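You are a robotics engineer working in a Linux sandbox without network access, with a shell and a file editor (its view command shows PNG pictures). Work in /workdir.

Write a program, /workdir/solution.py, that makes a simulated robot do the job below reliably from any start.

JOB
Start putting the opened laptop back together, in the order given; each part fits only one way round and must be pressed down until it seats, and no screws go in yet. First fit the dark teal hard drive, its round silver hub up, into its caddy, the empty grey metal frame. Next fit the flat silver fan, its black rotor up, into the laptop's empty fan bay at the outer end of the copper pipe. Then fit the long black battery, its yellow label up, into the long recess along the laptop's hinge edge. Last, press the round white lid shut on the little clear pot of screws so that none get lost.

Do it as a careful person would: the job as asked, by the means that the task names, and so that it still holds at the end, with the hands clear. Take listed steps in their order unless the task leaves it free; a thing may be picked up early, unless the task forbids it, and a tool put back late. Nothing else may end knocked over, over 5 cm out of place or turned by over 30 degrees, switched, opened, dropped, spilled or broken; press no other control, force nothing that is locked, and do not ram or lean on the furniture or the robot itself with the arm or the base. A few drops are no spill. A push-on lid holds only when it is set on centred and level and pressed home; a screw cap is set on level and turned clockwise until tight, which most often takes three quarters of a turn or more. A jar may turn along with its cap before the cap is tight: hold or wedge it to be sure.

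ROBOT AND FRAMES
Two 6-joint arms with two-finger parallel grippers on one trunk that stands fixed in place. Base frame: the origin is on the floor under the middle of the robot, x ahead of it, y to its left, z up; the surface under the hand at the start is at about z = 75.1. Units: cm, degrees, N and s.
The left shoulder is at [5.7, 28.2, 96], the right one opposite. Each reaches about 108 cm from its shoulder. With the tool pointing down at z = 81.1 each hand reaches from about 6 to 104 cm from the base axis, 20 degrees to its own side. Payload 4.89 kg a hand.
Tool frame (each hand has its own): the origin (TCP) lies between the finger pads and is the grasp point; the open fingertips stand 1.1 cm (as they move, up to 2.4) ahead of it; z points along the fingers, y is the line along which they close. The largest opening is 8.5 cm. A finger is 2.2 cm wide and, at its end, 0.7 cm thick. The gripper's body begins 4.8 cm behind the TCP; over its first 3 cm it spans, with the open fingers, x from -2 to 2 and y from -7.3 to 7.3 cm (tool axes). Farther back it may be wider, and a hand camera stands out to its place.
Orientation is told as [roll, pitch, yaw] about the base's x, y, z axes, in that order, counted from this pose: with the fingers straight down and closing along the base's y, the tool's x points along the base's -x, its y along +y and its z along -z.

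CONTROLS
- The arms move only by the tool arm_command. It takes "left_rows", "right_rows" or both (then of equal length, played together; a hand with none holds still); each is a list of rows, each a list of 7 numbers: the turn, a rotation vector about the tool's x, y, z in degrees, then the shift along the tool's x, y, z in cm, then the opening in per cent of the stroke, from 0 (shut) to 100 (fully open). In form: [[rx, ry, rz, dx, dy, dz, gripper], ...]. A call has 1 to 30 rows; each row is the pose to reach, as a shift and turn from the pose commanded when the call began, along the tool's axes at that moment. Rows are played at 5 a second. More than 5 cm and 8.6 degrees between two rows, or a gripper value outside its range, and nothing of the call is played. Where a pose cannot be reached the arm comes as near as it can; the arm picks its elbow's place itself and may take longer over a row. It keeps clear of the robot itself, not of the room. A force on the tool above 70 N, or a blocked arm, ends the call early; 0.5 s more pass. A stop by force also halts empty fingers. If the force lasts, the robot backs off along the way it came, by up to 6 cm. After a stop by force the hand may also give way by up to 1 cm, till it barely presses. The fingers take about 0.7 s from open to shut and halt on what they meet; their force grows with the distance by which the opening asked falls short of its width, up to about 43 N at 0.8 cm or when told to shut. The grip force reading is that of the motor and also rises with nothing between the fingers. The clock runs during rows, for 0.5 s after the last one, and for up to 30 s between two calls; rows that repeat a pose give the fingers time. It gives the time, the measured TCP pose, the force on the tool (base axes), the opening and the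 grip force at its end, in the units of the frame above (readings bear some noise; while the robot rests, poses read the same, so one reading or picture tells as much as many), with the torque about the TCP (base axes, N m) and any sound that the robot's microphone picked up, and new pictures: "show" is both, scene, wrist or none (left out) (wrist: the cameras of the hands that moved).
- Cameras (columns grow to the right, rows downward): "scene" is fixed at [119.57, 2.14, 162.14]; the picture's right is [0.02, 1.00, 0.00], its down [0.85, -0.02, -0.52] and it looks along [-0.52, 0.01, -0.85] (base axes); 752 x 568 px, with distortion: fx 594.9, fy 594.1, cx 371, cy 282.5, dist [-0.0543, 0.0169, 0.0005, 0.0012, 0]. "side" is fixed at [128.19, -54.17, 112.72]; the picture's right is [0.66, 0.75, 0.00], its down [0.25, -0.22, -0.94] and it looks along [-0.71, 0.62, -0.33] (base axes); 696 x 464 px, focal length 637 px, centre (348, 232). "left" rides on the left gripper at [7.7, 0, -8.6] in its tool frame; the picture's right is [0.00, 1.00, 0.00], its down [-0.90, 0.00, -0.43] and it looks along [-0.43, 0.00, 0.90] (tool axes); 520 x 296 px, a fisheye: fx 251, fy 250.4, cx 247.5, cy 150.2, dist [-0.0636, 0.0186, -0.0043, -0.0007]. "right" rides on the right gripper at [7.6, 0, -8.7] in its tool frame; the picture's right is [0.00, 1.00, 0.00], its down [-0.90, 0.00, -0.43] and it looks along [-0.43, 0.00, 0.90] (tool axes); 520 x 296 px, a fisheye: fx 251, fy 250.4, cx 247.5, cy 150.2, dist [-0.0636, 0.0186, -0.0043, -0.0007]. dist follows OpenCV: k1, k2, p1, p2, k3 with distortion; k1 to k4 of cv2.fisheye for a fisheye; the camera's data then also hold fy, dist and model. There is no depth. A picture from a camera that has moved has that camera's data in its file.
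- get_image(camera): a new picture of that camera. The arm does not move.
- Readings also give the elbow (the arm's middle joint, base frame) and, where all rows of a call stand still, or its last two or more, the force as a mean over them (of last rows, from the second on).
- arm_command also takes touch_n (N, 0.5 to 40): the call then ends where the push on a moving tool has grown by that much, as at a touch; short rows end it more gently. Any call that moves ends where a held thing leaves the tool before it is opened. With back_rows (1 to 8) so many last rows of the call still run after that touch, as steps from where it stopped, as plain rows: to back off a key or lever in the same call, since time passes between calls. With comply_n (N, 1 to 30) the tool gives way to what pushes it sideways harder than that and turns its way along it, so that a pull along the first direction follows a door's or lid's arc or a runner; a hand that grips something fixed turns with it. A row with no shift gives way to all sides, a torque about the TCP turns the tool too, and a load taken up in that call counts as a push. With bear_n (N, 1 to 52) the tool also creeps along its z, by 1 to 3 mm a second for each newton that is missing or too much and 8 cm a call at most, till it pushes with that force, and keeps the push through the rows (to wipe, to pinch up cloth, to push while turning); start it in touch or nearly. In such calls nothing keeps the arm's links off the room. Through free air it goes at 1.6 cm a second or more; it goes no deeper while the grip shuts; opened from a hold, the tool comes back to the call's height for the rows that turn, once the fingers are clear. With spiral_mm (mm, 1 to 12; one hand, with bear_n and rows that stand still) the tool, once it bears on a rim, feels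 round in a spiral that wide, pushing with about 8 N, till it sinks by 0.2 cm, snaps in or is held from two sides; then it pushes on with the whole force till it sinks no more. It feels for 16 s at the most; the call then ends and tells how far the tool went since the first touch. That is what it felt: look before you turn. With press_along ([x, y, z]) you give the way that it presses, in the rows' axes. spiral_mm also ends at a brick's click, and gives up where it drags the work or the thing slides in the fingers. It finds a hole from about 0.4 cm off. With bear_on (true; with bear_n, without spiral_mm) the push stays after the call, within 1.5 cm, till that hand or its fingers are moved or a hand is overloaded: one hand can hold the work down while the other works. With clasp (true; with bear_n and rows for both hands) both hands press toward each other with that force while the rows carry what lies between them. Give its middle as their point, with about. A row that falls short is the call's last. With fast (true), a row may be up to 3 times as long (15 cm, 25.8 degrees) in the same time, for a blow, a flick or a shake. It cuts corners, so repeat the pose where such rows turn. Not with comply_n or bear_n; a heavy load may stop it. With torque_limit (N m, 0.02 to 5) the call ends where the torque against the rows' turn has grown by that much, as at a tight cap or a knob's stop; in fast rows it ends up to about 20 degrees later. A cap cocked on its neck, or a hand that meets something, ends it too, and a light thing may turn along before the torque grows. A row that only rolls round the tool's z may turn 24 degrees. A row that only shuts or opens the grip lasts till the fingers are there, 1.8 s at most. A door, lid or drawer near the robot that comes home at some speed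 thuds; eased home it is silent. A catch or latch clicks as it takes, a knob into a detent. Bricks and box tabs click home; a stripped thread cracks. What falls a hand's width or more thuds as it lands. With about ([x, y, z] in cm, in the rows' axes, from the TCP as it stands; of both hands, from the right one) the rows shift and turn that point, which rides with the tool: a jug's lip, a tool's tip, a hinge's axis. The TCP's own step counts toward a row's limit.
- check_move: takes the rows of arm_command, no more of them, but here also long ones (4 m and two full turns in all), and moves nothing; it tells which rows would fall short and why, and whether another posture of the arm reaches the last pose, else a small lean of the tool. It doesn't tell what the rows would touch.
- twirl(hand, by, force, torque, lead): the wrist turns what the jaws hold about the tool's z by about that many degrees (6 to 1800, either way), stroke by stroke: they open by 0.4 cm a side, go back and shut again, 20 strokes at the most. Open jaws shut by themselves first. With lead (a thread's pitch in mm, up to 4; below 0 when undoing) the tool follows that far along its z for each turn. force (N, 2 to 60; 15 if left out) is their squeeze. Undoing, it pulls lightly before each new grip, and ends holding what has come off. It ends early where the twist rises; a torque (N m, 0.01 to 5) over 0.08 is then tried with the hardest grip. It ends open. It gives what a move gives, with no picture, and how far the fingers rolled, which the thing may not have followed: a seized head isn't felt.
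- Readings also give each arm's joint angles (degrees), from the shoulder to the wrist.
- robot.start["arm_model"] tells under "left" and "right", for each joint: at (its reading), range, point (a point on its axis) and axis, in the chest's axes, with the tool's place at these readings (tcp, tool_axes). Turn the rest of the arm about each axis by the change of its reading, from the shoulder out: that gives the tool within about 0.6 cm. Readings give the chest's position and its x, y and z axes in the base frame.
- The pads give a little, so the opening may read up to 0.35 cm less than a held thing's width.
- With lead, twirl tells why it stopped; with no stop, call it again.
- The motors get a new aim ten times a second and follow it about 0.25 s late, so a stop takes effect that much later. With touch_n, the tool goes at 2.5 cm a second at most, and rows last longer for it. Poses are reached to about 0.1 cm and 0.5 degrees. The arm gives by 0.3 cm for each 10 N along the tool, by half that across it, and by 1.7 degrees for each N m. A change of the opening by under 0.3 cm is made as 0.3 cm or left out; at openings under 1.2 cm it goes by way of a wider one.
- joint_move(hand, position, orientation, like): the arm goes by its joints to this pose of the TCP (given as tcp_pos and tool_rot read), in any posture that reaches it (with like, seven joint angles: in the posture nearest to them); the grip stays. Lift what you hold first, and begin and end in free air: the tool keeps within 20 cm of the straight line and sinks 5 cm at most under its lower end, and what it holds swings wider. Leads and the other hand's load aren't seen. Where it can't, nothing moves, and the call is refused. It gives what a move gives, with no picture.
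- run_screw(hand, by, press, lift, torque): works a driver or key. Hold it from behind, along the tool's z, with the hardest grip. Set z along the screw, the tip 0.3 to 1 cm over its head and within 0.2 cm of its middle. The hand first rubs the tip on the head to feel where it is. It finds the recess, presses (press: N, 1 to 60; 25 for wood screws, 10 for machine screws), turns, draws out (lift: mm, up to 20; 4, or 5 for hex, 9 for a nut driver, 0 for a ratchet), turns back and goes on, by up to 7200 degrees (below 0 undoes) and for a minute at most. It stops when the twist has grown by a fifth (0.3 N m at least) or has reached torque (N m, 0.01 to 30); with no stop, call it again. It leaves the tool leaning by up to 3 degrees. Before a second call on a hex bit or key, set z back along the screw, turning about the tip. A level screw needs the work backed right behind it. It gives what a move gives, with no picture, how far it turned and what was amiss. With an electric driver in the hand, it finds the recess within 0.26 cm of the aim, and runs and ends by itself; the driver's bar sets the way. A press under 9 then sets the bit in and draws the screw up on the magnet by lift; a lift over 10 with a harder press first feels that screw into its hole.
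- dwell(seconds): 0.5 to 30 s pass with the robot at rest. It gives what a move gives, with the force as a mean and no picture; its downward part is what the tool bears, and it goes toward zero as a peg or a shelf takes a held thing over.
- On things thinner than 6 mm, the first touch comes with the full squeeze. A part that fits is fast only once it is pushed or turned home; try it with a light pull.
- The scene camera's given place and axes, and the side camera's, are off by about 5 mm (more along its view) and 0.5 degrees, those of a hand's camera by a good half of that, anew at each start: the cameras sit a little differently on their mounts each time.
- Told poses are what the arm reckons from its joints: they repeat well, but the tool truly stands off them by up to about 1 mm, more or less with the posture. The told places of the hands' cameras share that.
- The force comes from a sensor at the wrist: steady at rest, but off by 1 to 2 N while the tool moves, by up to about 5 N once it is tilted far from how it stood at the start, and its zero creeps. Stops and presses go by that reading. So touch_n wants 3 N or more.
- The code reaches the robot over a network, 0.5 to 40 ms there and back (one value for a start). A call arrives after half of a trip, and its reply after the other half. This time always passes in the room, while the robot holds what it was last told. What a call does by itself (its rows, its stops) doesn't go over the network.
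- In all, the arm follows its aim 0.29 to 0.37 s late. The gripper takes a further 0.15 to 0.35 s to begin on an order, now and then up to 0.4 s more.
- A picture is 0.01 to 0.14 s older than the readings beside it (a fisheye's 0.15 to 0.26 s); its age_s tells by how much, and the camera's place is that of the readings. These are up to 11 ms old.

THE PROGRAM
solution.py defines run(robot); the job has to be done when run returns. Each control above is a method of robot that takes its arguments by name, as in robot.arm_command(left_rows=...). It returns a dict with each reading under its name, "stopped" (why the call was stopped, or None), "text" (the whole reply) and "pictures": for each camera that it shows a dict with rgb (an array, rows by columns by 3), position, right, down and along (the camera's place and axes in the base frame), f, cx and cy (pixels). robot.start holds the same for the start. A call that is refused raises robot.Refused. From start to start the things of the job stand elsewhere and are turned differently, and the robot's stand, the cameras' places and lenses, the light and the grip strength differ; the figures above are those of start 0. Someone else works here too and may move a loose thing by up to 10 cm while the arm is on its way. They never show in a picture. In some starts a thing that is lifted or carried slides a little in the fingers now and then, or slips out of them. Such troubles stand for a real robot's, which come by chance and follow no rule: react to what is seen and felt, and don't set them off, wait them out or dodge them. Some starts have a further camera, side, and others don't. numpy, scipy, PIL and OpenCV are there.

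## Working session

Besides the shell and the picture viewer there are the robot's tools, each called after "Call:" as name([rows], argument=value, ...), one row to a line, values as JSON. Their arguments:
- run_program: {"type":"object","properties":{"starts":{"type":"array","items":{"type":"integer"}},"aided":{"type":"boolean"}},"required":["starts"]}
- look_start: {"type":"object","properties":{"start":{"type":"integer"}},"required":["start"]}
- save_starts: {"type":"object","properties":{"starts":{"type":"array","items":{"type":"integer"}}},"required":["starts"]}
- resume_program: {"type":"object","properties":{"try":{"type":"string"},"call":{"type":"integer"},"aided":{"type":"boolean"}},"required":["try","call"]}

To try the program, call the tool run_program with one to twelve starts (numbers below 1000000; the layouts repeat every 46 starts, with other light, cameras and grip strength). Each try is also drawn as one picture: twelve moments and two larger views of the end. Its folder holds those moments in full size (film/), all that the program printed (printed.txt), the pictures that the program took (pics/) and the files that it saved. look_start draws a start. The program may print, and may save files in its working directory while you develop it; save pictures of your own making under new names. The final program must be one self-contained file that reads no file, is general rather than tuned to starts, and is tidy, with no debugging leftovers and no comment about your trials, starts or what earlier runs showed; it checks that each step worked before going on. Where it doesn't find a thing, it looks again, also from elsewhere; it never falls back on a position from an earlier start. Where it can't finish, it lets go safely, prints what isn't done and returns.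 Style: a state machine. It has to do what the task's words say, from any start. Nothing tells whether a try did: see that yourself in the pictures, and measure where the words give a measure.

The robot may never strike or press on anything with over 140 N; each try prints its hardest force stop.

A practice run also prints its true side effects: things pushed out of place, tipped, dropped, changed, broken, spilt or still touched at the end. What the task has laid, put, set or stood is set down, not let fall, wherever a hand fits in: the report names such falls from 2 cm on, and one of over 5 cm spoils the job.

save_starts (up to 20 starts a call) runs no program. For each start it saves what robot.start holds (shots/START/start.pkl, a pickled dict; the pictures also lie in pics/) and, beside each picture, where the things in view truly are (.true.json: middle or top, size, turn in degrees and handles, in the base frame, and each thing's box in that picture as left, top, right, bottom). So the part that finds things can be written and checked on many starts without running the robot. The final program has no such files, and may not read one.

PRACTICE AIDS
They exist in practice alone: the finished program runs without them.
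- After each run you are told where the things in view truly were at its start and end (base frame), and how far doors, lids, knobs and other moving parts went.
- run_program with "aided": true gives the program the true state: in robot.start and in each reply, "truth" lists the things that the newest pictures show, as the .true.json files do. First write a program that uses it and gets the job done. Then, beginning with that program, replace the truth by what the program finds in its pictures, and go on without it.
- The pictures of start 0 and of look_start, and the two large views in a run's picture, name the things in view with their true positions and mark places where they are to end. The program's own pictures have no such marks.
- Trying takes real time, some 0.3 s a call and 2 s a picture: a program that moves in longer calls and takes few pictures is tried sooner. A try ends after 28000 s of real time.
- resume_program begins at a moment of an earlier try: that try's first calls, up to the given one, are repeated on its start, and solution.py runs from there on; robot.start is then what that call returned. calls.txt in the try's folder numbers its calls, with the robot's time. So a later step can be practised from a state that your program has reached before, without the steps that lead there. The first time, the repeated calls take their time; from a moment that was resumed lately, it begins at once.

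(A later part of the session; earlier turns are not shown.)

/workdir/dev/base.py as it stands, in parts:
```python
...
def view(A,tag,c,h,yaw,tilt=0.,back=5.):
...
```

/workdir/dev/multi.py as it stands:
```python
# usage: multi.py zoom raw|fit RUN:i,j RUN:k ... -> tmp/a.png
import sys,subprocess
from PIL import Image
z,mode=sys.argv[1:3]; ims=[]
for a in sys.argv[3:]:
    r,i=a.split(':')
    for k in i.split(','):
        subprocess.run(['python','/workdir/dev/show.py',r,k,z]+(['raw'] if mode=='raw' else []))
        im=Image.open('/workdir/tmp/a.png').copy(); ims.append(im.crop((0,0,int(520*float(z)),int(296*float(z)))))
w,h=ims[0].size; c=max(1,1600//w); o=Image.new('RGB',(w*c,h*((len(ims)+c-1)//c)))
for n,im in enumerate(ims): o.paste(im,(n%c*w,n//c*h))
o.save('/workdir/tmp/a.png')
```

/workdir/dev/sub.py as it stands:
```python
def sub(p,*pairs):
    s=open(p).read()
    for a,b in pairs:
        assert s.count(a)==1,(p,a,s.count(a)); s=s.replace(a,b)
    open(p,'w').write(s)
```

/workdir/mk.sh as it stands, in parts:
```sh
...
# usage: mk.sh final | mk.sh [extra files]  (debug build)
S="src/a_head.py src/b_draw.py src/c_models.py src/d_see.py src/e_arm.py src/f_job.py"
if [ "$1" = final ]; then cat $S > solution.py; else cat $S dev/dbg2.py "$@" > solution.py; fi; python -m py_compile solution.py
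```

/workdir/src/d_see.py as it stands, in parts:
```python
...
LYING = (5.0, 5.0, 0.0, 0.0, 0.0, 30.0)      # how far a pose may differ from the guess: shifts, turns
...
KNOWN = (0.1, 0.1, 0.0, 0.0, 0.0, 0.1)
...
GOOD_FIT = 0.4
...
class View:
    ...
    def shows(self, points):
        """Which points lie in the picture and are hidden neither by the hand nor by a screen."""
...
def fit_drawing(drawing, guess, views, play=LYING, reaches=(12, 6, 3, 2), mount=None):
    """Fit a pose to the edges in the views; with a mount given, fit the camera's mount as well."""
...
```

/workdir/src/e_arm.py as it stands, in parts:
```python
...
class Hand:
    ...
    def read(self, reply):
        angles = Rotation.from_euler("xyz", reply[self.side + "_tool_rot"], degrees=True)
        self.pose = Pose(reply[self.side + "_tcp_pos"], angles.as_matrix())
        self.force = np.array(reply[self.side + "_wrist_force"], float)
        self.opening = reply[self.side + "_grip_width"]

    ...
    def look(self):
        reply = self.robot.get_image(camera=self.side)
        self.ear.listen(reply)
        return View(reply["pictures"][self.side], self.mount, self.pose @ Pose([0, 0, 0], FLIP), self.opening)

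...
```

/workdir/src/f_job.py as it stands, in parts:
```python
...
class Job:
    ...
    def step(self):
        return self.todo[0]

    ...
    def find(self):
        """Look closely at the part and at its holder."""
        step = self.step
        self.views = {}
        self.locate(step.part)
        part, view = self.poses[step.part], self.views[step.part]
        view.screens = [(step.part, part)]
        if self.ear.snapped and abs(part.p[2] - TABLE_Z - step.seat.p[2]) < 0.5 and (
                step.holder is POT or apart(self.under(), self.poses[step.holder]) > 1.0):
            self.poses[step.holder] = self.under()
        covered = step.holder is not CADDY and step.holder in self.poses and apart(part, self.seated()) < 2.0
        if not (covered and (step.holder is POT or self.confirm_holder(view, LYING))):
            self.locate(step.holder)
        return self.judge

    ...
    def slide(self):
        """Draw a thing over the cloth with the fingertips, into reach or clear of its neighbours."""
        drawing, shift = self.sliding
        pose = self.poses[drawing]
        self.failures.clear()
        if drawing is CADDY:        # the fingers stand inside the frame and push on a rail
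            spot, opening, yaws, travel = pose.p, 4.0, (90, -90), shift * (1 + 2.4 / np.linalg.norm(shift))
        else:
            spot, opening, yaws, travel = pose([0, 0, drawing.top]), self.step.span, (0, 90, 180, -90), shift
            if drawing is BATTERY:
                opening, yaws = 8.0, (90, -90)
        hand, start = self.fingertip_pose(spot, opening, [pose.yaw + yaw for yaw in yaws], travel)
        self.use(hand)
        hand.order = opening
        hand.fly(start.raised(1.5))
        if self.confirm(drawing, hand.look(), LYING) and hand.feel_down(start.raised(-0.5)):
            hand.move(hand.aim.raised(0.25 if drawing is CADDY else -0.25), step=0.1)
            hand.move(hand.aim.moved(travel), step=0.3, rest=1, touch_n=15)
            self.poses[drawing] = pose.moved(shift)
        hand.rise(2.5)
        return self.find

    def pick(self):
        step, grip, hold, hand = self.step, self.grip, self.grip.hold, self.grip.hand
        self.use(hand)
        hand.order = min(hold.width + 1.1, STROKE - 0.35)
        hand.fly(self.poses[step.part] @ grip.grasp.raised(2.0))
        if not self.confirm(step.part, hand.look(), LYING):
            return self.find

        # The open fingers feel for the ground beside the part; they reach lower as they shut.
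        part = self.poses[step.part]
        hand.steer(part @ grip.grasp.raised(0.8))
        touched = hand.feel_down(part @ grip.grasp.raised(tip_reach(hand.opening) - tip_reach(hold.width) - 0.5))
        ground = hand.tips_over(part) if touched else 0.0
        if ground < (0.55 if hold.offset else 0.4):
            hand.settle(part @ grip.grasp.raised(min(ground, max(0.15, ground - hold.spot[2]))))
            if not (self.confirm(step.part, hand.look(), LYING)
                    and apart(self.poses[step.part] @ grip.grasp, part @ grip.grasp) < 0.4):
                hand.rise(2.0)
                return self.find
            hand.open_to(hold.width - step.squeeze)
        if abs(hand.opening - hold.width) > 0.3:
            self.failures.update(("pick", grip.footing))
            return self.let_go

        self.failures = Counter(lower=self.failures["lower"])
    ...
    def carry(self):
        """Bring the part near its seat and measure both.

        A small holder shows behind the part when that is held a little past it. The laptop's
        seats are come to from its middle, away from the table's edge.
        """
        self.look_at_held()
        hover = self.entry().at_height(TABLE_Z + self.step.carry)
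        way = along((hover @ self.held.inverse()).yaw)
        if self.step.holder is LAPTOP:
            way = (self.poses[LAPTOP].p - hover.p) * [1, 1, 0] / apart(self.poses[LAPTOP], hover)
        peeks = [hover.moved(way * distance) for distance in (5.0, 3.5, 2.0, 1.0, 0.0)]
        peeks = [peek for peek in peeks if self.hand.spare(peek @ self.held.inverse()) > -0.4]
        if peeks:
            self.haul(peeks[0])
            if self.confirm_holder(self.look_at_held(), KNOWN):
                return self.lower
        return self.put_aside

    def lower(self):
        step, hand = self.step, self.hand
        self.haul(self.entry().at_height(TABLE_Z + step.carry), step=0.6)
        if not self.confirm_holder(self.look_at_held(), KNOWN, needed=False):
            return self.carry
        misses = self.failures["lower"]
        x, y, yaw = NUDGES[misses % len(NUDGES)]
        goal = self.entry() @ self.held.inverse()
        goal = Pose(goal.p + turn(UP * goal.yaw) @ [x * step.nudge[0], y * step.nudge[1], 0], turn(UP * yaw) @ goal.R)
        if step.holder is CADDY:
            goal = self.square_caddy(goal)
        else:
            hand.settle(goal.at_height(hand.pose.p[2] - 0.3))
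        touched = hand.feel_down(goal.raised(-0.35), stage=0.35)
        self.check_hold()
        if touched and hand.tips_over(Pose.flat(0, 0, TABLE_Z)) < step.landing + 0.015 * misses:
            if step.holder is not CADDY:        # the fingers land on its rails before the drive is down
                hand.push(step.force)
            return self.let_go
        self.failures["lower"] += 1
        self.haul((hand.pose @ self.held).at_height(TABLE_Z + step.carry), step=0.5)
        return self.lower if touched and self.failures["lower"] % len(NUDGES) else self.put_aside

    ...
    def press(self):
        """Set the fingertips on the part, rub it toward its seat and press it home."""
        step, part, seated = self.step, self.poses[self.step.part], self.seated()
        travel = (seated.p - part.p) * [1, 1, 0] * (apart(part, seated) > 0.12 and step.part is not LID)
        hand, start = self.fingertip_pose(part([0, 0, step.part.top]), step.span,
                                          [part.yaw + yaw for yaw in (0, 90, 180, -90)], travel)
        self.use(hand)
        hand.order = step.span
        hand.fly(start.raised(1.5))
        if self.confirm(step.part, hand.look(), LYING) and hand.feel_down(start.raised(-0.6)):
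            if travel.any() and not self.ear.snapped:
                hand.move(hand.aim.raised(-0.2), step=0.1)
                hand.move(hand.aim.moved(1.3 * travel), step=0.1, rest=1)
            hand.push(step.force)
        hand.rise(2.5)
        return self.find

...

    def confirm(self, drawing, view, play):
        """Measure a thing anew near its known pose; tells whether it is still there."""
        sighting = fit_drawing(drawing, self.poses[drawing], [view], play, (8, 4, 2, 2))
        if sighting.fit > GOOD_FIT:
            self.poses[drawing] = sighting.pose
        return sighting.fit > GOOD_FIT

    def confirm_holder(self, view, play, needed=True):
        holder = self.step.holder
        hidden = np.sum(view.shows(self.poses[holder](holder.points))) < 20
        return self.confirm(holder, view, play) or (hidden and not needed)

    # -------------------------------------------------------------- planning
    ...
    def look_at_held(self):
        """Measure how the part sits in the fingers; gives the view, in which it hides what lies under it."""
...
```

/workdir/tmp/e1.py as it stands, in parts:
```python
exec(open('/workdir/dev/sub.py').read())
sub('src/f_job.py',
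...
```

```bash
cd /workdir && python - <<'E'
exec(open('/workdir/dev/sub.py').read())
sub('src/f_job.py',
('''    def confirm(self, drawing, view, play):
        """Measure a thing anew near its known pose; tells whether it is still there."""
        sighting = fit_drawing(drawing, self.poses[drawing], [view], play, (8, 4, 2, 2))
        if sighting.fit > GOOD_FIT:
            self.poses[drawing] = sighting.pose
        return sighting.fit > GOOD_FIT

    def confirm_holder(self, view, play, needed=True):
        holder = self.step.holder
        hidden = np.sum(view.shows(self.poses[holder](holder.points))) < 20
        return self.confirm(holder, view, play) or (hidden and not needed)
''','''    def confirm(self, drawing, view, play=LYING, may_hide=False):
        """Measure a thing anew near its known pose; tells whether it is still there."""
        sighting = fit_drawing(drawing, self.poses[drawing], [view], play, (8, 4, 2, 2))
        if sighting.fit > GOOD_FIT:
            self.poses[drawing] = sighting.pose
        return sighting.fit > GOOD_FIT or (may_hide and sighting.shown * len(drawing.points) < 20)
'''),
('self.confirm_holder(view, LYING)','self.confirm(step.holder, view)'),
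('self.confirm(drawing, hand.look(), LYING) and','self.confirm(drawing, hand.look(), may_hide=True) and'),
('if not self.confirm(step.part, hand.look(), LYING):','if not self.confirm(step.part, hand.look()):'),
('if not (self.confirm(step.part, hand.look(), LYING)\n','if not (self.confirm(step.part, hand.look())\n'),
('self.confirm_holder(self.look_at_held(), KNOWN):','self.confirm(self.step.holder, self.look_at_held(), KNOWN):'),
('self.confirm_holder(self.look_at_held(), KNOWN, needed=False)','self.confirm(step.holder, self.look_at_held(), KNOWN, may_hide=True)'),
('if self.confirm(step.part, hand.look(), LYING) and hand.feel_down','if self.confirm(step.part, hand.look(), may_hide=True) and hand.feel_down'),
)
E
grep -n "confirm" src/f_job.py; python dev/multi.py 1.5 raw 033_start93:56,62 033_start73:44,57; sed -i 's/^PARTS=.*/PARTS=((STEPS[2],10),(STEPS[3],8))/; s/^RANGE=.*/RANGE={"hard drive":9,"fan":24,"battery":4,"lid":4}/' dev/x7.py && ./mk.sh dev/x7.py
```

```text
153:        if not (covered and (step.holder is POT or self.confirm(step.holder, view))):
223:        if self.confirm(drawing, hand.look(), may_hide=True) and hand.feel_down(start.raised(-0.5)):
235:        if not self.confirm(step.part, hand.look()):
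245:            if not (self.confirm(step.part, hand.look())
281:            if self.confirm(self.step.holder, self.look_at_held(), KNOWN):
288:        if not self.confirm(step.holder, self.look_at_held(), KNOWN, may_hide=True):
335:        if self.confirm(step.part, hand.look(), may_hide=True) and hand.feel_down(start.raised(-0.6)):
423:    def confirm(self, drawing, view, play=LYING, may_hide=False):
```

View /workdir/tmp/a.png

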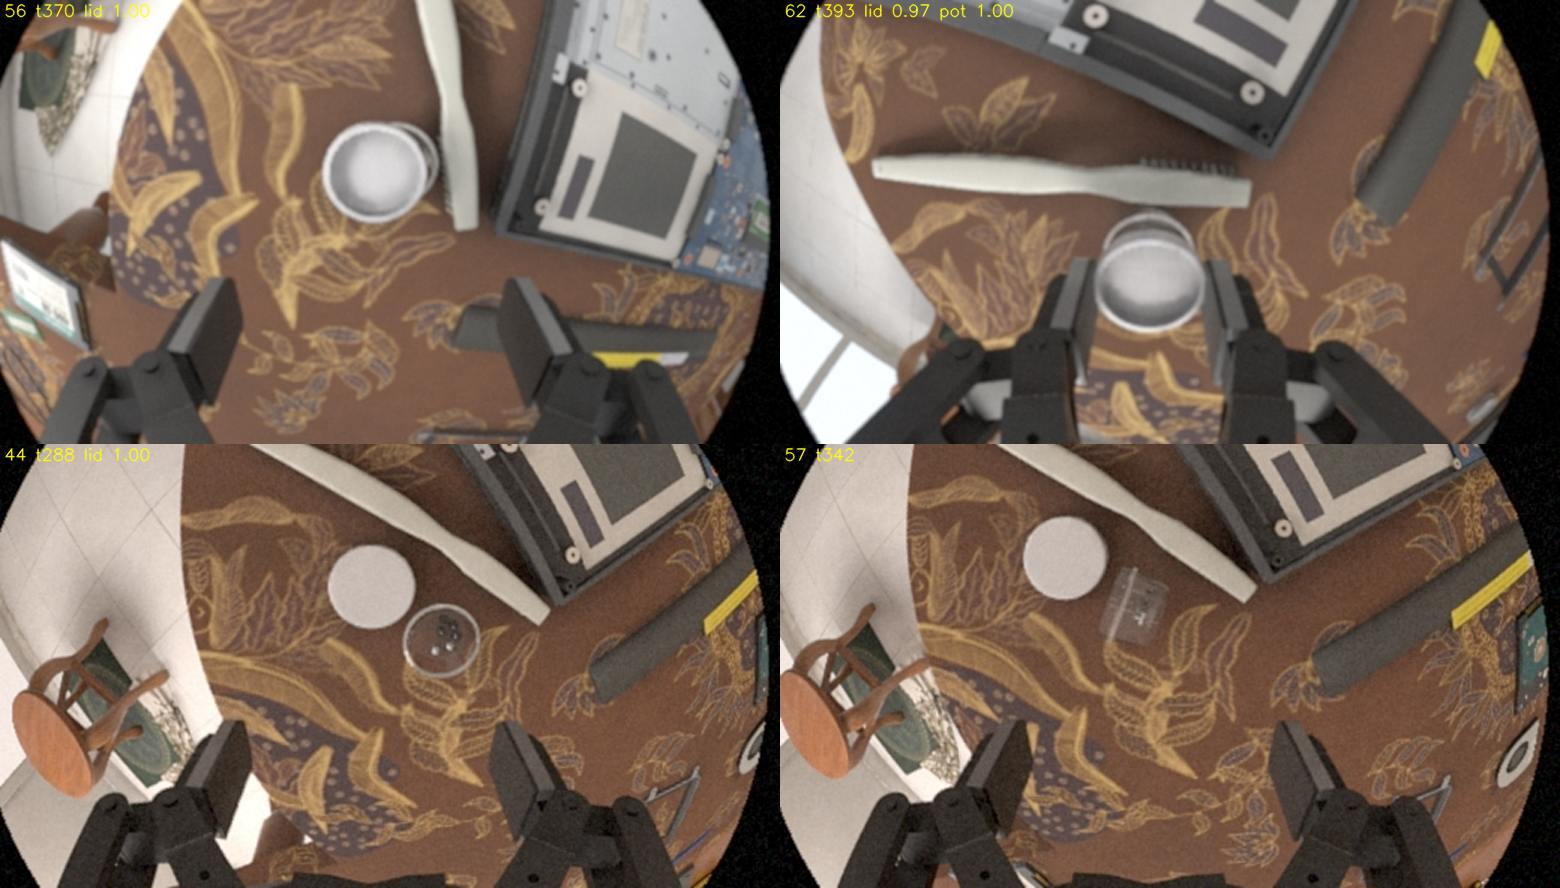

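Call:
run_program(starts=[73,71,48])

```text
start 73: the program ran to its end; ended at 1162 s after 787 calls; force stops 0; side effects: none; picture: runs/034_start73/film.png
truly, at the start (base frame, cm): drive caddy middle [89.0, 0.4, 75.4], turned 159.0 degrees; opened laptop middle [49.6, 13.3, 76.5], turned -89.0 degrees; screw pot middle [60.3, -9.0, 76.1], turned -90.0 degrees; caddy screw middle [88.0, 33.0, 76.3], turned -90.0 degrees; fan screw middle [88.5, 31.5, 76.3], turned -90.0 degrees; hard drive middle [79.0, 18.0, 75.4], turned 0.0 degrees; caddy screw middle [90.0, 31.0, 76.3], turned -90.0 degrees; steel parts dish middle [90.0, 33.0, 76.6], turned -90.0 degrees; 4 GB memory module middle [55.9, 21.2, 76.6], turned -89.0 degrees; screw pot lid middle [57.0, -18.0, 75.4], turned -90.0 degrees; solid state drive middle [75.5, -33.0, 75.4], turned -98.0 degrees; laptop battery middle [68.6, 11.4, 75.5], turned -90.0 degrees; copper heat sink middle [47.3, 24.5, 76.6], turned -89.0 degrees; fan rotor middle [91.0, 16.0, 75.4], turned to 0.0 degrees (shut 0.0, open 360.0); toothbrush middle [54.9, -8.3, 75.8], turned 23.0 degrees; laptop fan middle [91.6, 15.8, 75.4], turned -90.0 degrees
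truly, at the end (base frame, cm): drive caddy middle [89.0, 0.4, 75.4], turned 159.0 degrees; opened laptop middle [49.6, 13.4, 76.5], turned -89.0 degrees; screw pot middle [60.3, -9.0, 76.1], turned -90.0 degrees; solid state drive middle [75.5, -33.0, 75.4], turned -98.0 degrees; screw pot lid middle [59.6, -10.9, 76.9], turned -48.0 degrees; 8 GB memory module middle [82.0, -40.0, 75.2], turned -78.0 degrees; toothbrush middle [54.9, -8.3, 75.8], turned 23.0 degrees; laptop charging plug middle [96.5, -28.9, 75.5], turned 0.0 degrees; small cross-head screwdriver middle [105.0, -31.7, 75.8], turned -90.0 degrees; thermal paste tin middle [104.5, -11.0, 75.7], turned -90.0 degrees; charger lead middle [97.9, -49.9, 75.3]; laptop screen lid middle [49.7, 13.4, 75.3], turned to -0.0 degrees (shut 0.0, open 130.0); hard drive middle [79.0, 18.0, 75.4], turned 0.0 degrees
truly, parts that move: fan rotor turns from 0 (shut) to 360 (open) degrees: 0 at the start, 0 to 0 on the way, 0 at the end; laptop screen lid turns from 0 (shut) to 130 (open) degrees: -0 at the start, -0 to -0 on the way, -0 at the end
battery  battery f p
battery drop (0.39 -5.08 1.78 | 1.52 t0.0) f p g f p1 g f p2 g f p3 g f SLIDE f p g f p1 g f p2 g f p3 g f SLIDE f p g f p1
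battery drop (0.38 -0.71 1.78 | 1.52 t0.0) f p g f p1
battery drop (0.26 -4.27 1.78 | 0.58 t0.0) f p g f p1
battery drop (0.84 -1.30 1.78 | 2.14 t0.0) f p g f p1
battery drop (0.31 -1.49 1.78 | 3.46 t0.0) f p g f p1
battery drop (0.52 -0.27 1.78 | -4.51 t0.0) f p g f p1
battery drop (0.18 -1.19 1.78 | 1.92 t0.0) f p g f p1
battery drop (-0.47 -0.10 1.78 | 0.07 t0.0) f P f P f p g f p1
battery drop (-0.53 -0.28 1.78 | -2.76 t0.0) f p g f p1
battery end after 10 drop (-0.16 -0.19 1.78 | -3.65 t0.0) f p g f p1 c l g f
lid  lid f p
lid drop (-0.57 -1.58 1.30 | -2.40 t0.0) f STUCK the lid is nowhere to be seen
lid end after 2 drop (-0.57 -1.58 1.30 | -2.40 t0.0)

start 71: the program ran to its end; ended at 2005 s after 1392 calls; force stops 0; side effects: none; picture: runs/034_start71/film.png
truly, at the start (base frame, cm): drive caddy middle [88.5, 8.0, 75.4], turned 162.0 degrees; opened laptop middle [49.6, 18.3, 76.5], turned -89.0 degrees; screw pot middle [60.3, -4.0, 76.1], turned -90.0 degrees; screw pot lid middle [57.0, -13.0, 75.4], turned -90.0 degrees; solid state drive middle [75.5, -28.0, 75.4], turned -98.0 degrees; toothbrush middle [54.9, -3.3, 75.8], turned 23.0 degrees; 4 GB memory module middle [55.9, 26.2, 76.6], turned -89.0 degrees; copper heat sink middle [47.3, 29.5, 76.6], turned -89.0 degrees; steel parts dish middle [90.0, 38.0, 76.6], turned -90.0 degrees; 8 GB memory module middle [82.0, -35.0, 75.2], turned -78.0 degrees; hard drive middle [79.0, 23.0, 75.4], turned 0.0 degrees; wireless card middle [46.8, 23.1, 76.7], turned -89.0 degrees; laptop battery middle [68.6, 16.4, 75.5], turned -90.0 degrees; wireless card screw middle [45.3, 23.0, 76.6], turned -89.0 degrees; laptop charging plug middle [96.5, -23.9, 75.5], turned 0.0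 degrees; laptop screen lid middle [49.7, 18.3, 75.3], turned to -0.0 degrees (shut 0.0, open 130.0)
truly, at the end (base frame, cm): drive caddy middle [88.5, 8.0, 75.4], turned 162.0 degrees; opened laptop middle [49.7, 18.3, 76.5], turned -89.0 degrees; screw pot middle [63.1, -3.9, 76.1], turned -91.0 degrees; screw pot lid middle [62.8, -3.8, 77.5], turned -26.0 degrees; toothbrush middle [55.1, -1.4, 75.8], turned 15.0 degrees; laptop screen lid middle [49.7, 18.3, 75.3], turned to -0.0 degrees (shut 0.0, open 130.0); solid state drive middle [75.5, -28.0, 75.4], turned -98.0 degrees; 4 GB memory module middle [55.9, 26.2, 76.6], turned -89.0 degrees; wireless card middle [46.8, 23.1, 76.7], turned -89.0 degrees; hard drive middle [79.0, 23.0, 75.4], turned 0.0 degrees; 8 GB memory module middle [82.0, -35.0, 75.2], turned -78.0 degrees; fan rotor middle [91.0, 21.0, 75.4], turned to 0.0 degrees (shut 0.0, open 360.0); laptop fan middle [91.6, 20.8, 75.4], turned -90.0 degrees; laptop charging plug middle [96.5, -23.9, 75.5], turned 0.0 degrees; copper heat sink middle [47.3, 29.5, 76.6], turned -89.0 degrees; thermal paste tin middle [104.5, -6.0, 75.7], turned -90.0 degrees
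truly, parts that move: laptop screen lid turns from 0 (shut) to 130 (open) degrees: -0 at the start, -0 to -0 on the way, -0 at the end; fan rotor turns from 0 (shut) to 360 (open) degrees: 0 at the start, 0 to 0 on the way, 0 at the end
battery  battery f p
battery drop (0.76 -1.46 1.78 | 4.92 t0.0) f p g f p1 g f p2 g f p3 g f SLIDE f p g f p1
battery drop (0.03 -1.24 1.78 | -1.17 t0.0) f p g f p1
battery drop (0.25 -0.47 1.78 | 8.26 t0.0) f p g f p1
battery drop (0.33 1.23 1.78 | -0.27 t0.0) f STUCK the battery is nowhere to be seen
battery end after 5 drop (0.33 1.23 1.78 | -0.27 t0.0) 
lid  lid f p
lid drop (-1.45 -2.26 1.30 | 0.25 t0.0) f p g f p
lid drop (2.53 0.68 1.30 | 6.18 t0.0) f p g f p g f SLIDE f p g f p g f SLIDE f p g f p g f SLIDE f p
lid drop (-0.27 0.34 1.30 | -1.55 t0.0) f p c l l l l l l l l l l l l l ASIDE g f p c l l l l l l l l l l g f P f p c l g f p c l g f P f P f p c l g f P f P f p c l g f P f P f p c l g f P f p c l g f P f p c l g f P f P STUCK limit
lid end after 8 drop (-0.27 0.34 1.30 | -1.55 t0.0)

start 48: the program ran to its end; ended at 7473 s after 5150 calls; force stops 2, the hardest at 72 N; side effects: battery tipped; battery on the floor; picture: runs/034_start48/film.png
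truly, at the start (base frame, cm): drive caddy middle [81.5, 9.5, 75.4], turned 156.0 degrees; opened laptop middle [49.6, 18.3, 76.5], turned -89.0 degrees; screw pot middle [60.3, -4.0, 76.1], turned -90.0 degrees; screw pot lid middle [57.0, -13.0, 75.4], turned -90.0 degrees; toothbrush middle [54.9, -3.3, 75.8], turned 23.0 degrees; 4 GB memory module middle [55.9, 26.2, 76.6], turned -89.0 degrees; caddy screw middle [88.0, 38.0, 76.3], turned -90.0 degrees; copper heat sink middle [47.3, 29.5, 76.6], turned -89.0 degrees; hard drive middle [79.0, 23.0, 75.4], turned 0.0 degrees; caddy screw middle [90.0, 36.0, 76.3], turned -90.0 degrees; steel parts dish middle [90.0, 38.0, 76.6], turned -90.0 degrees; laptop battery middle [68.6, 16.4, 75.5], turned -90.0 degrees; solid state drive middle [75.5, -28.0, 75.4], turned -98.0 degrees; wireless card middle [46.8, 23.1, 76.7], turned -89.0 degrees; laptop screen lid middle [49.7, 18.3, 75.3], turned to -0.0 degrees (shut 0.0, open 130.0); fan rotor middle [91.0, 21.0, 75.4], turned to 0.0 degrees (shut 0.0, open 360.0)
truly, at the end (base frame, cm): drive caddy middle [81.6, 9.5, 75.4], turned 156.0 degrees; opened laptop middle [50.8, 17.8, 76.5], turned -93.0 degrees; screw pot middle [61.6, -4.3, 76.1], turned -84.0 degrees; screw pot lid middle [61.6, -4.3, 77.1], turned -52.0 degrees; toothbrush middle [54.6, -3.5, 75.8], turned 19.0 degrees; hard drive middle [82.1, 9.3, 75.5], turned 156.0 degrees; solid state drive middle [75.5, -28.0, 75.4], turned -98.0 degrees; laptop screen lid middle [50.9, 17.8, 75.3], turned to -0.0 degrees (shut 0.0, open 130.0); 4 GB memory module middle [57.7, 25.2, 76.6], turned -93.0 degrees; wireless card middle [48.4, 22.8, 76.7], turned -93.0 degrees; 8 GB memory module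 middle [82.0, -35.0, 75.2], turned -78.0 degrees; laptop charging plug middle [96.5, -23.9, 75.5], turned 0.0 degrees; fan rotor middle [45.7, 29.4, 76.5], turned to -0.7 degrees (shut 0.0, open 360.0); laptop fan middle [46.3, 29.2, 76.5], turned -95.0 degrees; thermal paste tin middle [104.5, -6.0, 75.7], turned -90.0 degrees; copper heat sink middle [49.4, 29.1, 76.6], turned -93.0 degrees
truly, parts that move: laptop screen lid turns from 0 (shut) to 130 (open) degrees: -0 at the start, -0 to -0 on the way, -0 at the end; fan rotor turns from 0 (shut) to 360 (open) degrees: 0 at the start, -0.7 to 0 on the way, -0.7 at the end
battery  battery f p
battery drop (0.07 -0.21 1.78 | 1.20 t0.0) f p g f p1
battery drop (0.20 -0.18 1.78 | 0.76 t0.0) f P f P f p g f p1 g f hard drive f p
battery drop (-0.25 0.34 2.84 | -0.97 t0.0) f P f P f P f P f fan f p
battery drop (0.97 0.13 1.85 | 0.25 t0.0) f p c l g f battery f P f P f p g f p1 g f hard drive f P f fan f P f battery f P f P f p g f p1 g f hard drive f P f fan f P f battery f P f P f p g f p1 g f f P f P f p g f p1 g f f P f P f p g f p1 g f f P f P f p g f p1 g f f P f P f p g f p1 g f f P f P f p g f p1 g f f P f P f p g f p1 g f f P f P f p g f p1 g f f P f P f p g f p1 g f f P f P f p g f p1 g f f P f P f p g f p1 g f f P f P f p g f p1 g f f P f P f p g f p1 g f f P f P f p g f p1 g f f P f P f p g f p1 g f f P f P f p g f p1 g f f P f P f p g f p1 g f f P f P f p g f p1 g f f P f P f p g f p1 g f f P f P f p g f p1 c ASIDE SLIP f P f P f p g f p1 g f f P f P f p g f p1 g f f P f P f p g f p1 g f f P f P f p g f p1 g f f P f P f p g f p1 c ASIDE SLIP f P f P f p g f p1 g f f P f P f p g f p1 g f f P f P f p g f p1 g f f P f P f p g f p1 g f f P f P f p g f p1 g f f P f P f p g f p1 g f f P f P f p g f p1 g f f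 P f P f p g f p1 g f f P f P f p g f p1 g f f P f P f p g f p1 g f f P f P f p g f p1 g f f P f P f p g f p1 g f f P f P f p g f p1 g f f P f P f p g f p1 g f f P f P f p g f p1 g f f P f P f p g f p1 g f f P f P f p g f p1 g f f P f P f p g f p1 g f f P f P f p g f p1 g f f P f P f p g f p1 g f f P f P f p g f p1 g f f P f P f p g f p1 g f f P f P f p g f p1 g f f P f P f p g f p1 g f f P f P f p g f p1 g f f P f P f p g f p1 g f f P f P f p g f p1 g f f P f P f p g f p1 g f f P f P f p g f p1 g f f P f P f p g f p1 g f f P f P f p g f p1 g f f P f P f p g f p1 c ASIDE pop SLIP f f p g f p1 g f p2 g f p3 g f SLIDE f STUCK the battery is nowhere to be seen
battery end after 10 drop (0.97 0.13 1.85 | 0.25 t0.0) 
lid  lid f p
lid drop (-0.50 0.25 1.30 | -0.97 t0.0) f SLIDE f p
lid end after 8 drop (-0.60 -2.77 1.30 | 0.13 t0.0) f p c l l l l l l l l l l l l l ASIDE g f p c l l l g f p c l g f p c l g f p c l g f P f p c l g f p c l g f p c l g f P f p c l l g f
```

```bash
cd /workdir; awk '/^DROP drop \(0.20 -0.18/{p=1} p{print; if(++n>48) exit}' runs/034_start48/trace.txt | cut -c1-160; echo ...; grep -n "pop" runs/034_start48/trace.txt | head -5 | cut -c1-160
```

```text
DROP drop (0.20 -0.18 1.78 | 0.76 t0.0)
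t201 c124 LET_GO battery [left] held (0.02 0.01 -2.34 | -179.91 t0.1) w 3.29 miss (0.17 -0.13 1.76 | 0.84 t0.2)
t205 c126 FIND battery [left] 
     v31 REC battery (39.02 17.79 76.21 | 92.97 t0.7) fit 0.99 shown 1.00 [0.08, 0.97, 0.12, 0.16, 0.99]
     v31 laptop (49.62 18.43 75.10 | 91.20 t0.0) fit 0.87 shown 0.47 moved 0.04 
t208 c129 JUDGE battery [left] miss (0.22 -0.04 -0.01 | 1.77 t0.7) snapped False
t208 c129 PRESS battery [left] 
     v32 battery (39.01 17.81 76.21 | 92.81 t0.7) fit 1.00 shown 0.43 moved 0.01 
      >> t217 heard: snap
     feel True off goal (-0.04 -0.05 0.57 | 0.03 t0.2) tip 2.08 F [ 0.   0.2 -0.9] w 0.48
     push [6, 6] sank 0.02 True
t221 c136 FIND battery [left] 
     v33 REC battery (38.99 17.56 76.23 | 92.97 t0.6) fit 0.99 shown 1.00 [0.99, 0.99, 0.14, 0.14, 0.99]
     v33 laptop (49.61 18.43 75.10 | 91.20 t0.0) fit 0.89 shown 0.47 moved 0.01 
t224 c139 JUDGE battery [left] miss (-0.01 -0.02 0.01 | 1.77 t0.6) snapped True
t224 c139 PRESS battery [left] 
     v34 battery (38.96 17.55 76.23 | 92.84 t0.6) fit 1.00 shown 0.48 moved 0.04 
     feel True off goal (0.01 -0.01 0.57 | -0.17 t0.4) tip 2.09 F [0.2 0.1 0. ] w 0.48
     push [6, 9, 17, 22, 28, 34, 5] sank 0.02 False
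t242 c151 FIND battery [left] 
     v35 REC battery (38.99 17.57 76.23 | 92.96 t0.8) fit 1.00 shown 1.00 [1.0, 0.99, 0.99]
     v35 laptop (49.61 18.43 75.10 | 91.20 t0.0) fit 0.88 shown 0.47 moved 0.01 
t245 c154 JUDGE battery [left] miss (-0.01 -0.02 0.01 | 1.76 t0.8) snapped False
t245 c154 PLAN battery [left] 
t245 c154 PICK battery [left] left hold 0 180 0 spare 10.4 10.1 aside None
     v36 battery (39.03 17.55 76.23 | 92.98 t0.8) fit 1.00 shown 0.91 moved 0.04 
     feel True off goal (0.07 0.06 0.92 | -0.18 t0.1) tip 1.63 F [ 0.2  0.3 -0.7] w 4.39
t254 c159 LET_GO battery [left] held None w 4.39
t257 c161 FIND battery [left] 
     v37 REC battery (39.00 17.57 76.24 | 92.97 t0.6) fit 0.99 shown 1.00 [0.99, 0.99, 0.99]
     v37 laptop (49.62 18.44 75.10 | 91.18 t0.0) fit 0.90 shown 0.47 moved 0.01 
t262 c165 JUDGE battery [left] miss (-0.02 -0.01 0.02 | 1.79 t0.6) snapped False
t262 c165 PLAN battery [left] 
t262 c165 PICK battery [left] left hold 1 180 0 spare 12.5 12.2 aside None
     v38 battery (39.00 17.57 76.24 | 93.01 t0.6) fit 0.96 shown 0.79 moved 0.00 
     feel True off goal (-0.07 0.00 0.39 | -0.21 t0.4) tip 1.11 F [ 0.3  0.2 -0.1] w 4.44
     v39 battery (39.04 17.57 76.24 | 93.05 t0.6) fit 0.96 shown 0.74 moved 0.04 
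     v40 HELD (-3.13 0.04 -2.35 | -179.73 t0.4) [1.0, 1.0, 1.0, 0.89]
t281 c178 LET_GO battery [left] held (-3.13 0.04 -2.35 | -179.73 t0.4) w 3.31 miss (-0.02 -0.02 -0.00 | 1.89 t0.7)
t284 c180 FIND battery [left] 
     v41 REC battery (38.98 17.55 76.23 | 92.98 t1.0) fit 1.00 shown 1.00 [1.0, 1.0, 0.99]
     v41 laptop (49.60 18.41 75.10 | 91.16 t0.0) fit 0.91 shown 0.47 moved 0.04 
t290 c184 JUDGE battery [left] miss (-0.02 -0.02 0.01 | 1.82 t1.0) snapped True
t290 c184 FIND hard drive [left] 
     v42 REC hard drive (79.00 23.01 75.10 | 0.18 t0.0) fit 0.98 shown 1.00 [0.2, 0.98, 0.98, 0.98, 0.16, 0.13, 0.98, 0.98, 0.13]
     v43 REC caddy (81.45 9.55 75.10 | 156.29 t0.0) fit 0.73 shown 1.00 [0.6, 0.34, 0.27, 0.38, 0.25, 0.2, 0.73, 0.15]
t302 c190 JUDGE hard drive [left] miss (8.21 -11.35 -0.06 | -156.10 t0.0) snapped False
t302 c190 PLAN hard drive [left] 
t302 c190 PICK hard drive [left] left hold 0 0 0 spare 16.0 0.2 aside None
...
2653:      >> t6176 heard: pop STOP stopped in row 4 (left hand): the held thing left the tool; the commanded pose is now the measured o
```

```bash
cd /workdir && tac runs/034_start48/trace.txt | awk '{print} /^DROP/{exit}' | tac > tmp/t.txt; head -24 tmp/t.txt | cut -c1-130; echo ...; grep -v "HELD\|LOWER\|PLAN\|CARRY" tmp/t.txt | sed -n '36,130p' | cut -c1-110
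```

```text
DROP drop (-0.60 -2.77 1.30 | 0.13 t0.0)
t6783 c4608 LET_GO lid [left] held (0.01 0.04 -2.36 | -40.00 t0.2) w 3.68 miss (-0.63 -2.72 1.28 | 0.00 t0.3)
t6786 c4610 FIND lid [left] 
     v862 REC lid (57.87 -6.88 75.10 | 0.00 t0.0) fit 1.00 shown 0.73 [0.25, 0.35, 0.23, 0.28, 0.21, 0.24, 0.21, 0.34, 0.27, 0.2, 
     v863 REC pot (60.22 -3.70 75.10 | 0.00 t0.0) fit 0.98 shown 1.00 [0.98, 0.98, 0.86]
t6793 c4616 JUDGE lid [left] miss (-2.35 -3.18 -1.50 | 0.00 t0.0) snapped False
t6793 c4616 PLAN lid [left] 
t6793 c4616 PICK lid [left] left hold 0 260 0 spare 20.1 20.3 aside None
     v864 lid (57.86 -6.93 75.10 | 0.00 t0.0) fit 1.00 shown 0.61 moved 0.05 
     feel True off goal (0.01 0.01 0.42 | -0.10 t0.1) tip 0.02 F [-1.1  0.8  0.4] w 4.83
     v865 lid (57.89 -6.95 75.10 | 0.00 t0.0) fit 1.00 shown 0.61 moved 0.03 
     v866 HELD (-0.03 -0.00 -2.32 | 100.20 t0.3) [0.92, 0.92, 0.89, 0.0]
t6809 c4628 CARRY lid [left] held (-0.03 -0.00 -2.32 | 100.20 t0.3) w 3.68
     v867 HELD (0.04 0.02 -2.32 | 100.20 t0.3) [0.86, 0.86, 0.84, 0.0]
     v868 HELD (0.02 -0.03 -2.32 | 100.20 t0.3) [0.86, 0.86, 0.86, 0.0]
     v868 pot (60.26 -3.73 75.10 | 0.00 t0.0) fit 0.91 shown 1.00 moved 0.05 
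t6810 c4631 LOWER lid [left] held (0.02 -0.03 -2.32 | 100.20 t0.3) w 3.68
     v869 HELD (0.04 0.01 -2.32 | 100.20 t0.3) [0.86, 0.86, 0.84, 0.0]
     v869 pot (60.28 -3.73 75.10 | 0.00 t0.0) fit 1.00 shown 0.30 moved 0.02 
     feel True off goal (-0.02 -0.03 0.95 | 0.00 t0.1) tip 2.17 F [-0.9  0.5  0.2] w 3.68
t6820 c4638 LOWER lid [left] held (0.04 0.01 -2.32 | 100.20 t0.3) w 3.68
     v870 HELD (0.01 -0.00 -2.32 | 100.20 t0.3) [0.81, 0.81, 0.81, 0.0]
     v870 pot (60.27 -3.72 75.10 | 0.00 t0.0) fit 1.00 shown 0.28 moved 0.01 
     feel True off goal (0.01 0.02 0.95 | -0.00 t0.1) tip 2.17 F [-1.2  0.7 -0.2] w 3.68
...
     v881 pot (60.31 -3.69 75.10 | 0.00 t0.0) fit 1.00 shown 0.32 moved 0.04 
     feel True off goal (0.02 0.10 0.97 | -0.00 t0.2) tip 2.20 F [-0.8  0.2  0.6] w 3.68
t6912 c4717 PUT_ASIDE lid [left] held (0.00 -0.00 -2.33 | 100.20 t0.3) w 3.68
     feel True off goal (0.02 0.06 0.63 | 0.30 t0.4) tip 0.10 F [-1.6  1.3  0.2] w 3.68
     push [4, 4] sank 0.01 False
t6923 c4722 LET_GO lid [left] held (0.00 -0.00 -2.33 | 100.20 t0.3) w 3.68 miss (-3.23 -9.34 -1.48 | 0.50 t0.3
t6927 c4724 FIND lid [left] 
     v882 REC lid (56.60 -12.92 75.10 | 0.30 t0.0) fit 1.00 shown 0.69 [1.0, 1.0, 0.24, 0.33, 0.12, 0.26, 0.24
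     v883 REC pot (60.26 -3.68 75.10 | 0.00 t0.0) fit 0.97 shown 1.00 [0.97, 0.97, 0.97]
t6935 c4731 JUDGE lid [left] miss (-3.71 -9.22 -1.50 | 0.00 t0.0) snapped False
t6935 c4731 PICK lid [left] left hold 0 240 0 spare 16.7 20.1 aside None
     v884 lid (56.61 -12.95 75.10 | 0.30 t0.0) fit 0.76 shown 0.58 moved 0.04 
     feel True off goal (-0.01 0.04 0.42 | -0.40 t0.0) tip 0.02 F [-1.2  1.1 -0.5] w 4.83
     v885 lid (56.58 -12.97 75.10 | 0.30 t0.0) fit 0.71 shown 0.58 moved 0.03 
     v888 pot (60.27 -3.71 75.10 | 0.00 t0.0) fit 0.93 shown 1.00 moved 0.04 
     v889 pot (60.31 -3.69 75.10 | 0.00 t0.0) fit 1.00 shown 0.32 moved 0.04 
     feel True off goal (0.05 -0.06 0.95 | -0.00 t0.1) tip 2.19 F [-0.7  1.2  1.3] w 3.68
     v890 pot (60.27 -3.68 75.10 | 0.00 t0.0) fit 1.00 shown 0.26 moved 0.04 
     feel True off goal (0.02 0.01 0.95 | -0.00 t0.1) tip 2.19 F [-1.3  1.3 -0.3] w 3.68
     v891 pot (60.30 -3.70 75.10 | 0.00 t0.0) fit 1.00 shown 0.34 moved 0.03 
     feel True off goal (0.02 -0.03 0.96 | -0.00 t0.1) tip 2.20 F [-0.6  0.8  0.3] w 3.68
     push [3, 8, 12, 16, 19, 23, 27, 31, 35, 37, 41, 45, 48, 4] sank 0.03 False
t7000 c4782 LET_GO lid [left] held (0.01 0.00 -2.34 | 119.90 t0.4) w 3.68 miss (0.19 0.04 0.58 | 0.00 t0.2)
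t7004 c4784 FIND lid [left] 
     v892 REC lid (59.98 -3.32 77.14 | 0.30 t1.9) fit 1.00 shown 0.70 [1.0, 0.3, 0.12, 0.21, 0.28, 0.23, 0.22,
t7008 c4787 JUDGE lid [left] miss (-0.32 0.38 0.54 | -0.00 t1.9) snapped False
t7008 c4787 PICK lid [left] left hold 0 40 0 spare 20.7 20.2 aside None
     v893 lid (60.00 -3.22 77.13 | 0.30 t1.9) fit 0.83 shown 0.60 moved 0.11 
     feel False off goal (0.02 0.01 0.07 | 0.11 t0.0) tip 1.67 F [-1.3  0.7 -0.3] w 4.83
     v894 lid (60.01 -3.18 77.13 | 0.30 t1.9) fit 0.79 shown 0.61 moved 0.04 
     v897 pot (60.44 -3.85 75.10 | 0.00 t0.0) fit 0.88 shown 1.00 moved 0.21 
     v898 pot (60.43 -3.85 75.10 | 0.00 t0.0) fit 0.91 shown 0.35 moved 0.02 
     feel True off goal (0.00 -0.04 0.90 | -0.00 t0.3) tip 2.16 F [-1.5  0.2  0.5] w 3.68
     push [3, 8, 12, 14, 18, 22, 26, 30, 34, 38, 41, 43, 44, 44, 48, 5] sank 0.58 False
t7056 c4825 LET_GO lid [left] held (0.07 0.09 -2.35 | -40.11 t0.5) w 3.68 miss (-0.03 -0.10 -0.03 | -0.00 t0.2
t7060 c4827 FIND lid [left] 
     v899 REC lid (60.37 -4.20 77.07 | 0.29 t0.8) fit 0.96 shown 0.68 [0.96, 0.53, 0.16, 0.21, 0.21, 0.19, 0.2
t7065 c4831 JUDGE lid [left] miss (-0.05 -0.34 0.47 | 0.00 t0.8) snapped False
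t7065 c4831 PICK lid [left] left hold 0 280 0 spare 20.1 20.0 aside None
     v900 lid (60.31 -4.30 77.07 | 0.29 t0.8) fit 0.96 shown 0.60 moved 0.12 
     feel False off goal (0.06 -0.05 0.00 | 0.11 t0.1) tip 1.57 F [-1.2  0.7 -1. ] w 4.83
     v901 lid (60.33 -4.33 77.07 | 0.29 t0.8) fit 0.98 shown 0.60 moved 0.04 
     v904 pot (60.59 -3.93 75.10 | 0.00 t0.0) fit 1.00 shown 1.00 moved 0.18 
     v905 pot (60.56 -3.93 75.10 | 0.00 t0.0) fit 1.00 shown 0.32 moved 0.03 
     feel True off goal (0.00 -0.02 0.81 | 0.10 t0.2) tip 2.13 F [-1.2 -0.4  0.7] w 3.68
     push [4, 8, 12, 16, 20, 24, 28, 32, 36, 40, 44, 46, 50, 4] sank 0.02 False
t7113 c4869 LET_GO lid [left] held (0.03 -0.03 -2.42 | 79.89 t0.1) w 3.68 miss (-0.00 0.20 0.44 | -0.10 t0.2)
t7117 c4871 FIND lid [left] 
     v906 REC lid (61.25 -3.46 77.13 | 0.29 t0.5) fit 0.96 shown 0.65 [0.96, 0.49, 0.46, 0.55, 0.38, 0.42, 0.2
t7122 c4875 JUDGE lid [left] miss (0.69 0.47 0.53 | 0.00 t0.5) snapped False
t7122 c4875 PICK lid [left] left hold 0 300 0 spare 19.6 19.9 aside None
     v907 lid (61.23 -3.52 77.13 | 0.29 t0.5) fit 0.98 shown 0.60 moved 0.07 
     feel False off goal (-0.02 -0.05 -0.01 | 0.01 t0.2) tip 1.62 F [-1.1  0.8 -0.6] w 4.83
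     v908 lid (61.24 -3.52 77.13 | 0.29 t0.5) fit 0.83 shown 0.60 moved 0.02 
     v911 pot (60.74 -3.95 75.10 | 0.00 t0.0) fit 1.00 shown 1.00 moved 0.18 
     v912 pot (60.74 -3.91 75.10 | 0.00 t0.0) fit 1.00 shown 0.25 moved 0.05 
     feel True off goal (0.03 0.02 0.85 | 0.00 t0.1) tip 2.13 F [-1.4  0.4  0. ] w 3.68
     push [3, 7, 11, 15, 18, 24, 26, 30, 34, 38, 41, 43, 42, 41, 41, 5] sank 0.89 False
t7170 c4914 LET_GO lid [left] held (0.00 -0.00 -2.37 | 59.99 t0.2) w 3.63 miss (0.04 0.05 -0.39 | 0.00 t0.2)
t7174 c4916 FIND lid [left] 
     v913 REC lid (60.75 -3.74 77.06 | 0.29 t1.0) fit 1.00 shown 0.69 [1.0, 0.33, 0.28, 0.26, 0.23, 0.28, 0.16
t7178 c4920 JUDGE lid [left] miss (0.01 0.17 0.46 | 0.00 t1.0) snapped False
t7178 c4920 PRESS lid [left] 
     v914 lid (60.75 -3.74 77.06 | 0.29 t1.0) fit 0.00 shown 0.00 moved 0.00 
     feel True off goal (-0.02 -0.05 0.63 | -0.09 t0.4) tip 2.69 F [-1.1  0.4  0.3] w 1.15
     push [3, 2, 6, 8, 12, 16, 20, 24, 28, 32, 34, 38, 42, 46, 50, 7] sank 0.37 False
t7208 c4941 FIND lid [left] 
     v915 REC lid (72.08 4.43 75.10 | 0.00 t0.0) fit 1.00 shown 0.31 [0.28, 0.35, 0.26, 0.23, 0.26, 0.26, 0.24
     v916 REC lid (71.99 4.41 75.10 | 0.00 t0.0) fit 1.00 shown 0.68 [1.0, 1.0, 0.27, 0.18, 0.24, 0.26, 0.0, 0
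     v917 REC pot (60.92 -4.07 75.10 | 0.00 t0.0) fit 1.00 shown 1.00 [1.0, 1.0, 0.38]
t7217 c4950 JUDGE lid [left] miss (11.07 8.48 -1.50 | 0.00 t0.0) snapped False
t7217 c4950 PICK lid [left] left hold 0 300 0 spare 15.4 19.5 aside None
     v918 lid (71.97 4.39 75.10 | 0.00 t0.0) fit 1.00 shown 0.60 moved 0.03 
     feel True off goal (0.01 0.02 0.41 | -0.10 t0.0) tip 0.01 F [-1.4  0.1  0.1] w 4.83
     v919 lid (72.00 4.37 75.10 | 0.00 t0.0) fit 1.00 shown 0.60 moved 0.03 
     v922 pot (60.97 -4.07 75.10 | 0.00 t0.0) fit 1.00 shown 1.00 moved 0.06 
     v923 pot (60.93 -4.06 75.10 | 0.00 t0.0) fit 1.00 shown 0.33 moved 0.04 
     feel True off goal (0.04 -0.00 0.98 | 0.00 t0.1) tip 2.18 F [-1.6  0.4  0.9] w 3.68
     push [4, 8, 12, 16, 20, 24, 28, 33, 34, 38, 44, 46, 50, 4] sank 0.01 False
t7265 c4988 LET_GO lid [left] held (0.07 0.01 -2.29 | 59.60 t0.0) w 3.68 miss (0.04 0.05 0.62 | 0.00 t0.3)
t7269 c4990 FIND lid [left] 
     v924 REC lid (61.57 -3.67 77.12 | 0.00 t1.1) fit 0.96 shown 0.68 [0.94, 0.33, 0.57, 0.16, 0.21, 0.16, 0.1
t7273 c4994 JUDGE lid [left] miss (0.64 0.40 0.52 | 0.00 t1.1) snapped False
t7273 c4994 PICK lid [left] left hold 0 120 0 spare 5.6 5.4 aside None
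     v925 lid (61.42 -3.46 77.12 | 0.00 t1.1) fit 0.47 shown 0.58 moved 0.25 
     feel False off goal (0.03 0.00 -0.00 | -0.09 t0.4) tip 1.60 F [-1.2  0.9  0. ] w 4.83
     v926 lid (61.40 -3.49 77.12 | 0.00 t1.1) fit 0.61 shown 0.60 moved 0.03 
     v929 pot (61.14 -4.22 75.10 | 0.00 t0.0) fit 0.96 shown 1.00 moved 0.27 
     v930 pot (61.17 -4.21 75.10 | 0.00 t0.0) fit 0.98 shown 0.32 moved 0.03 
     feel True off goal (-0.04 0.03 0.89 | 0.00 t0.4) tip 2.15 F [-0.9  0.2  0.4] w 3.68
     push [4, 8, 12, 16, 18, 24, 28, 32, 34, 38, 42, 45, 49, 4] sank 0.05 False
t7317 c5027 LET_GO lid [left] held (-0.06 0.13 -2.36 | -120.31 t0.1) w 3.68 miss (0.13 -0.18 0.49 | -0.00 t0.2
t7320 c5029 FIND lid [left] 
     v931 REC lid (62.04 -4.13 77.17 | -0.01 t0.3) fit 0.96 shown 0.65 [0.96, 0.49, 0.48, 0.6, 0.2, 0.2, 0.22,
t7328 c5033 JUDGE lid [left] miss (0.88 0.08 0.57 | 0.00 t0.3) snapped False
```

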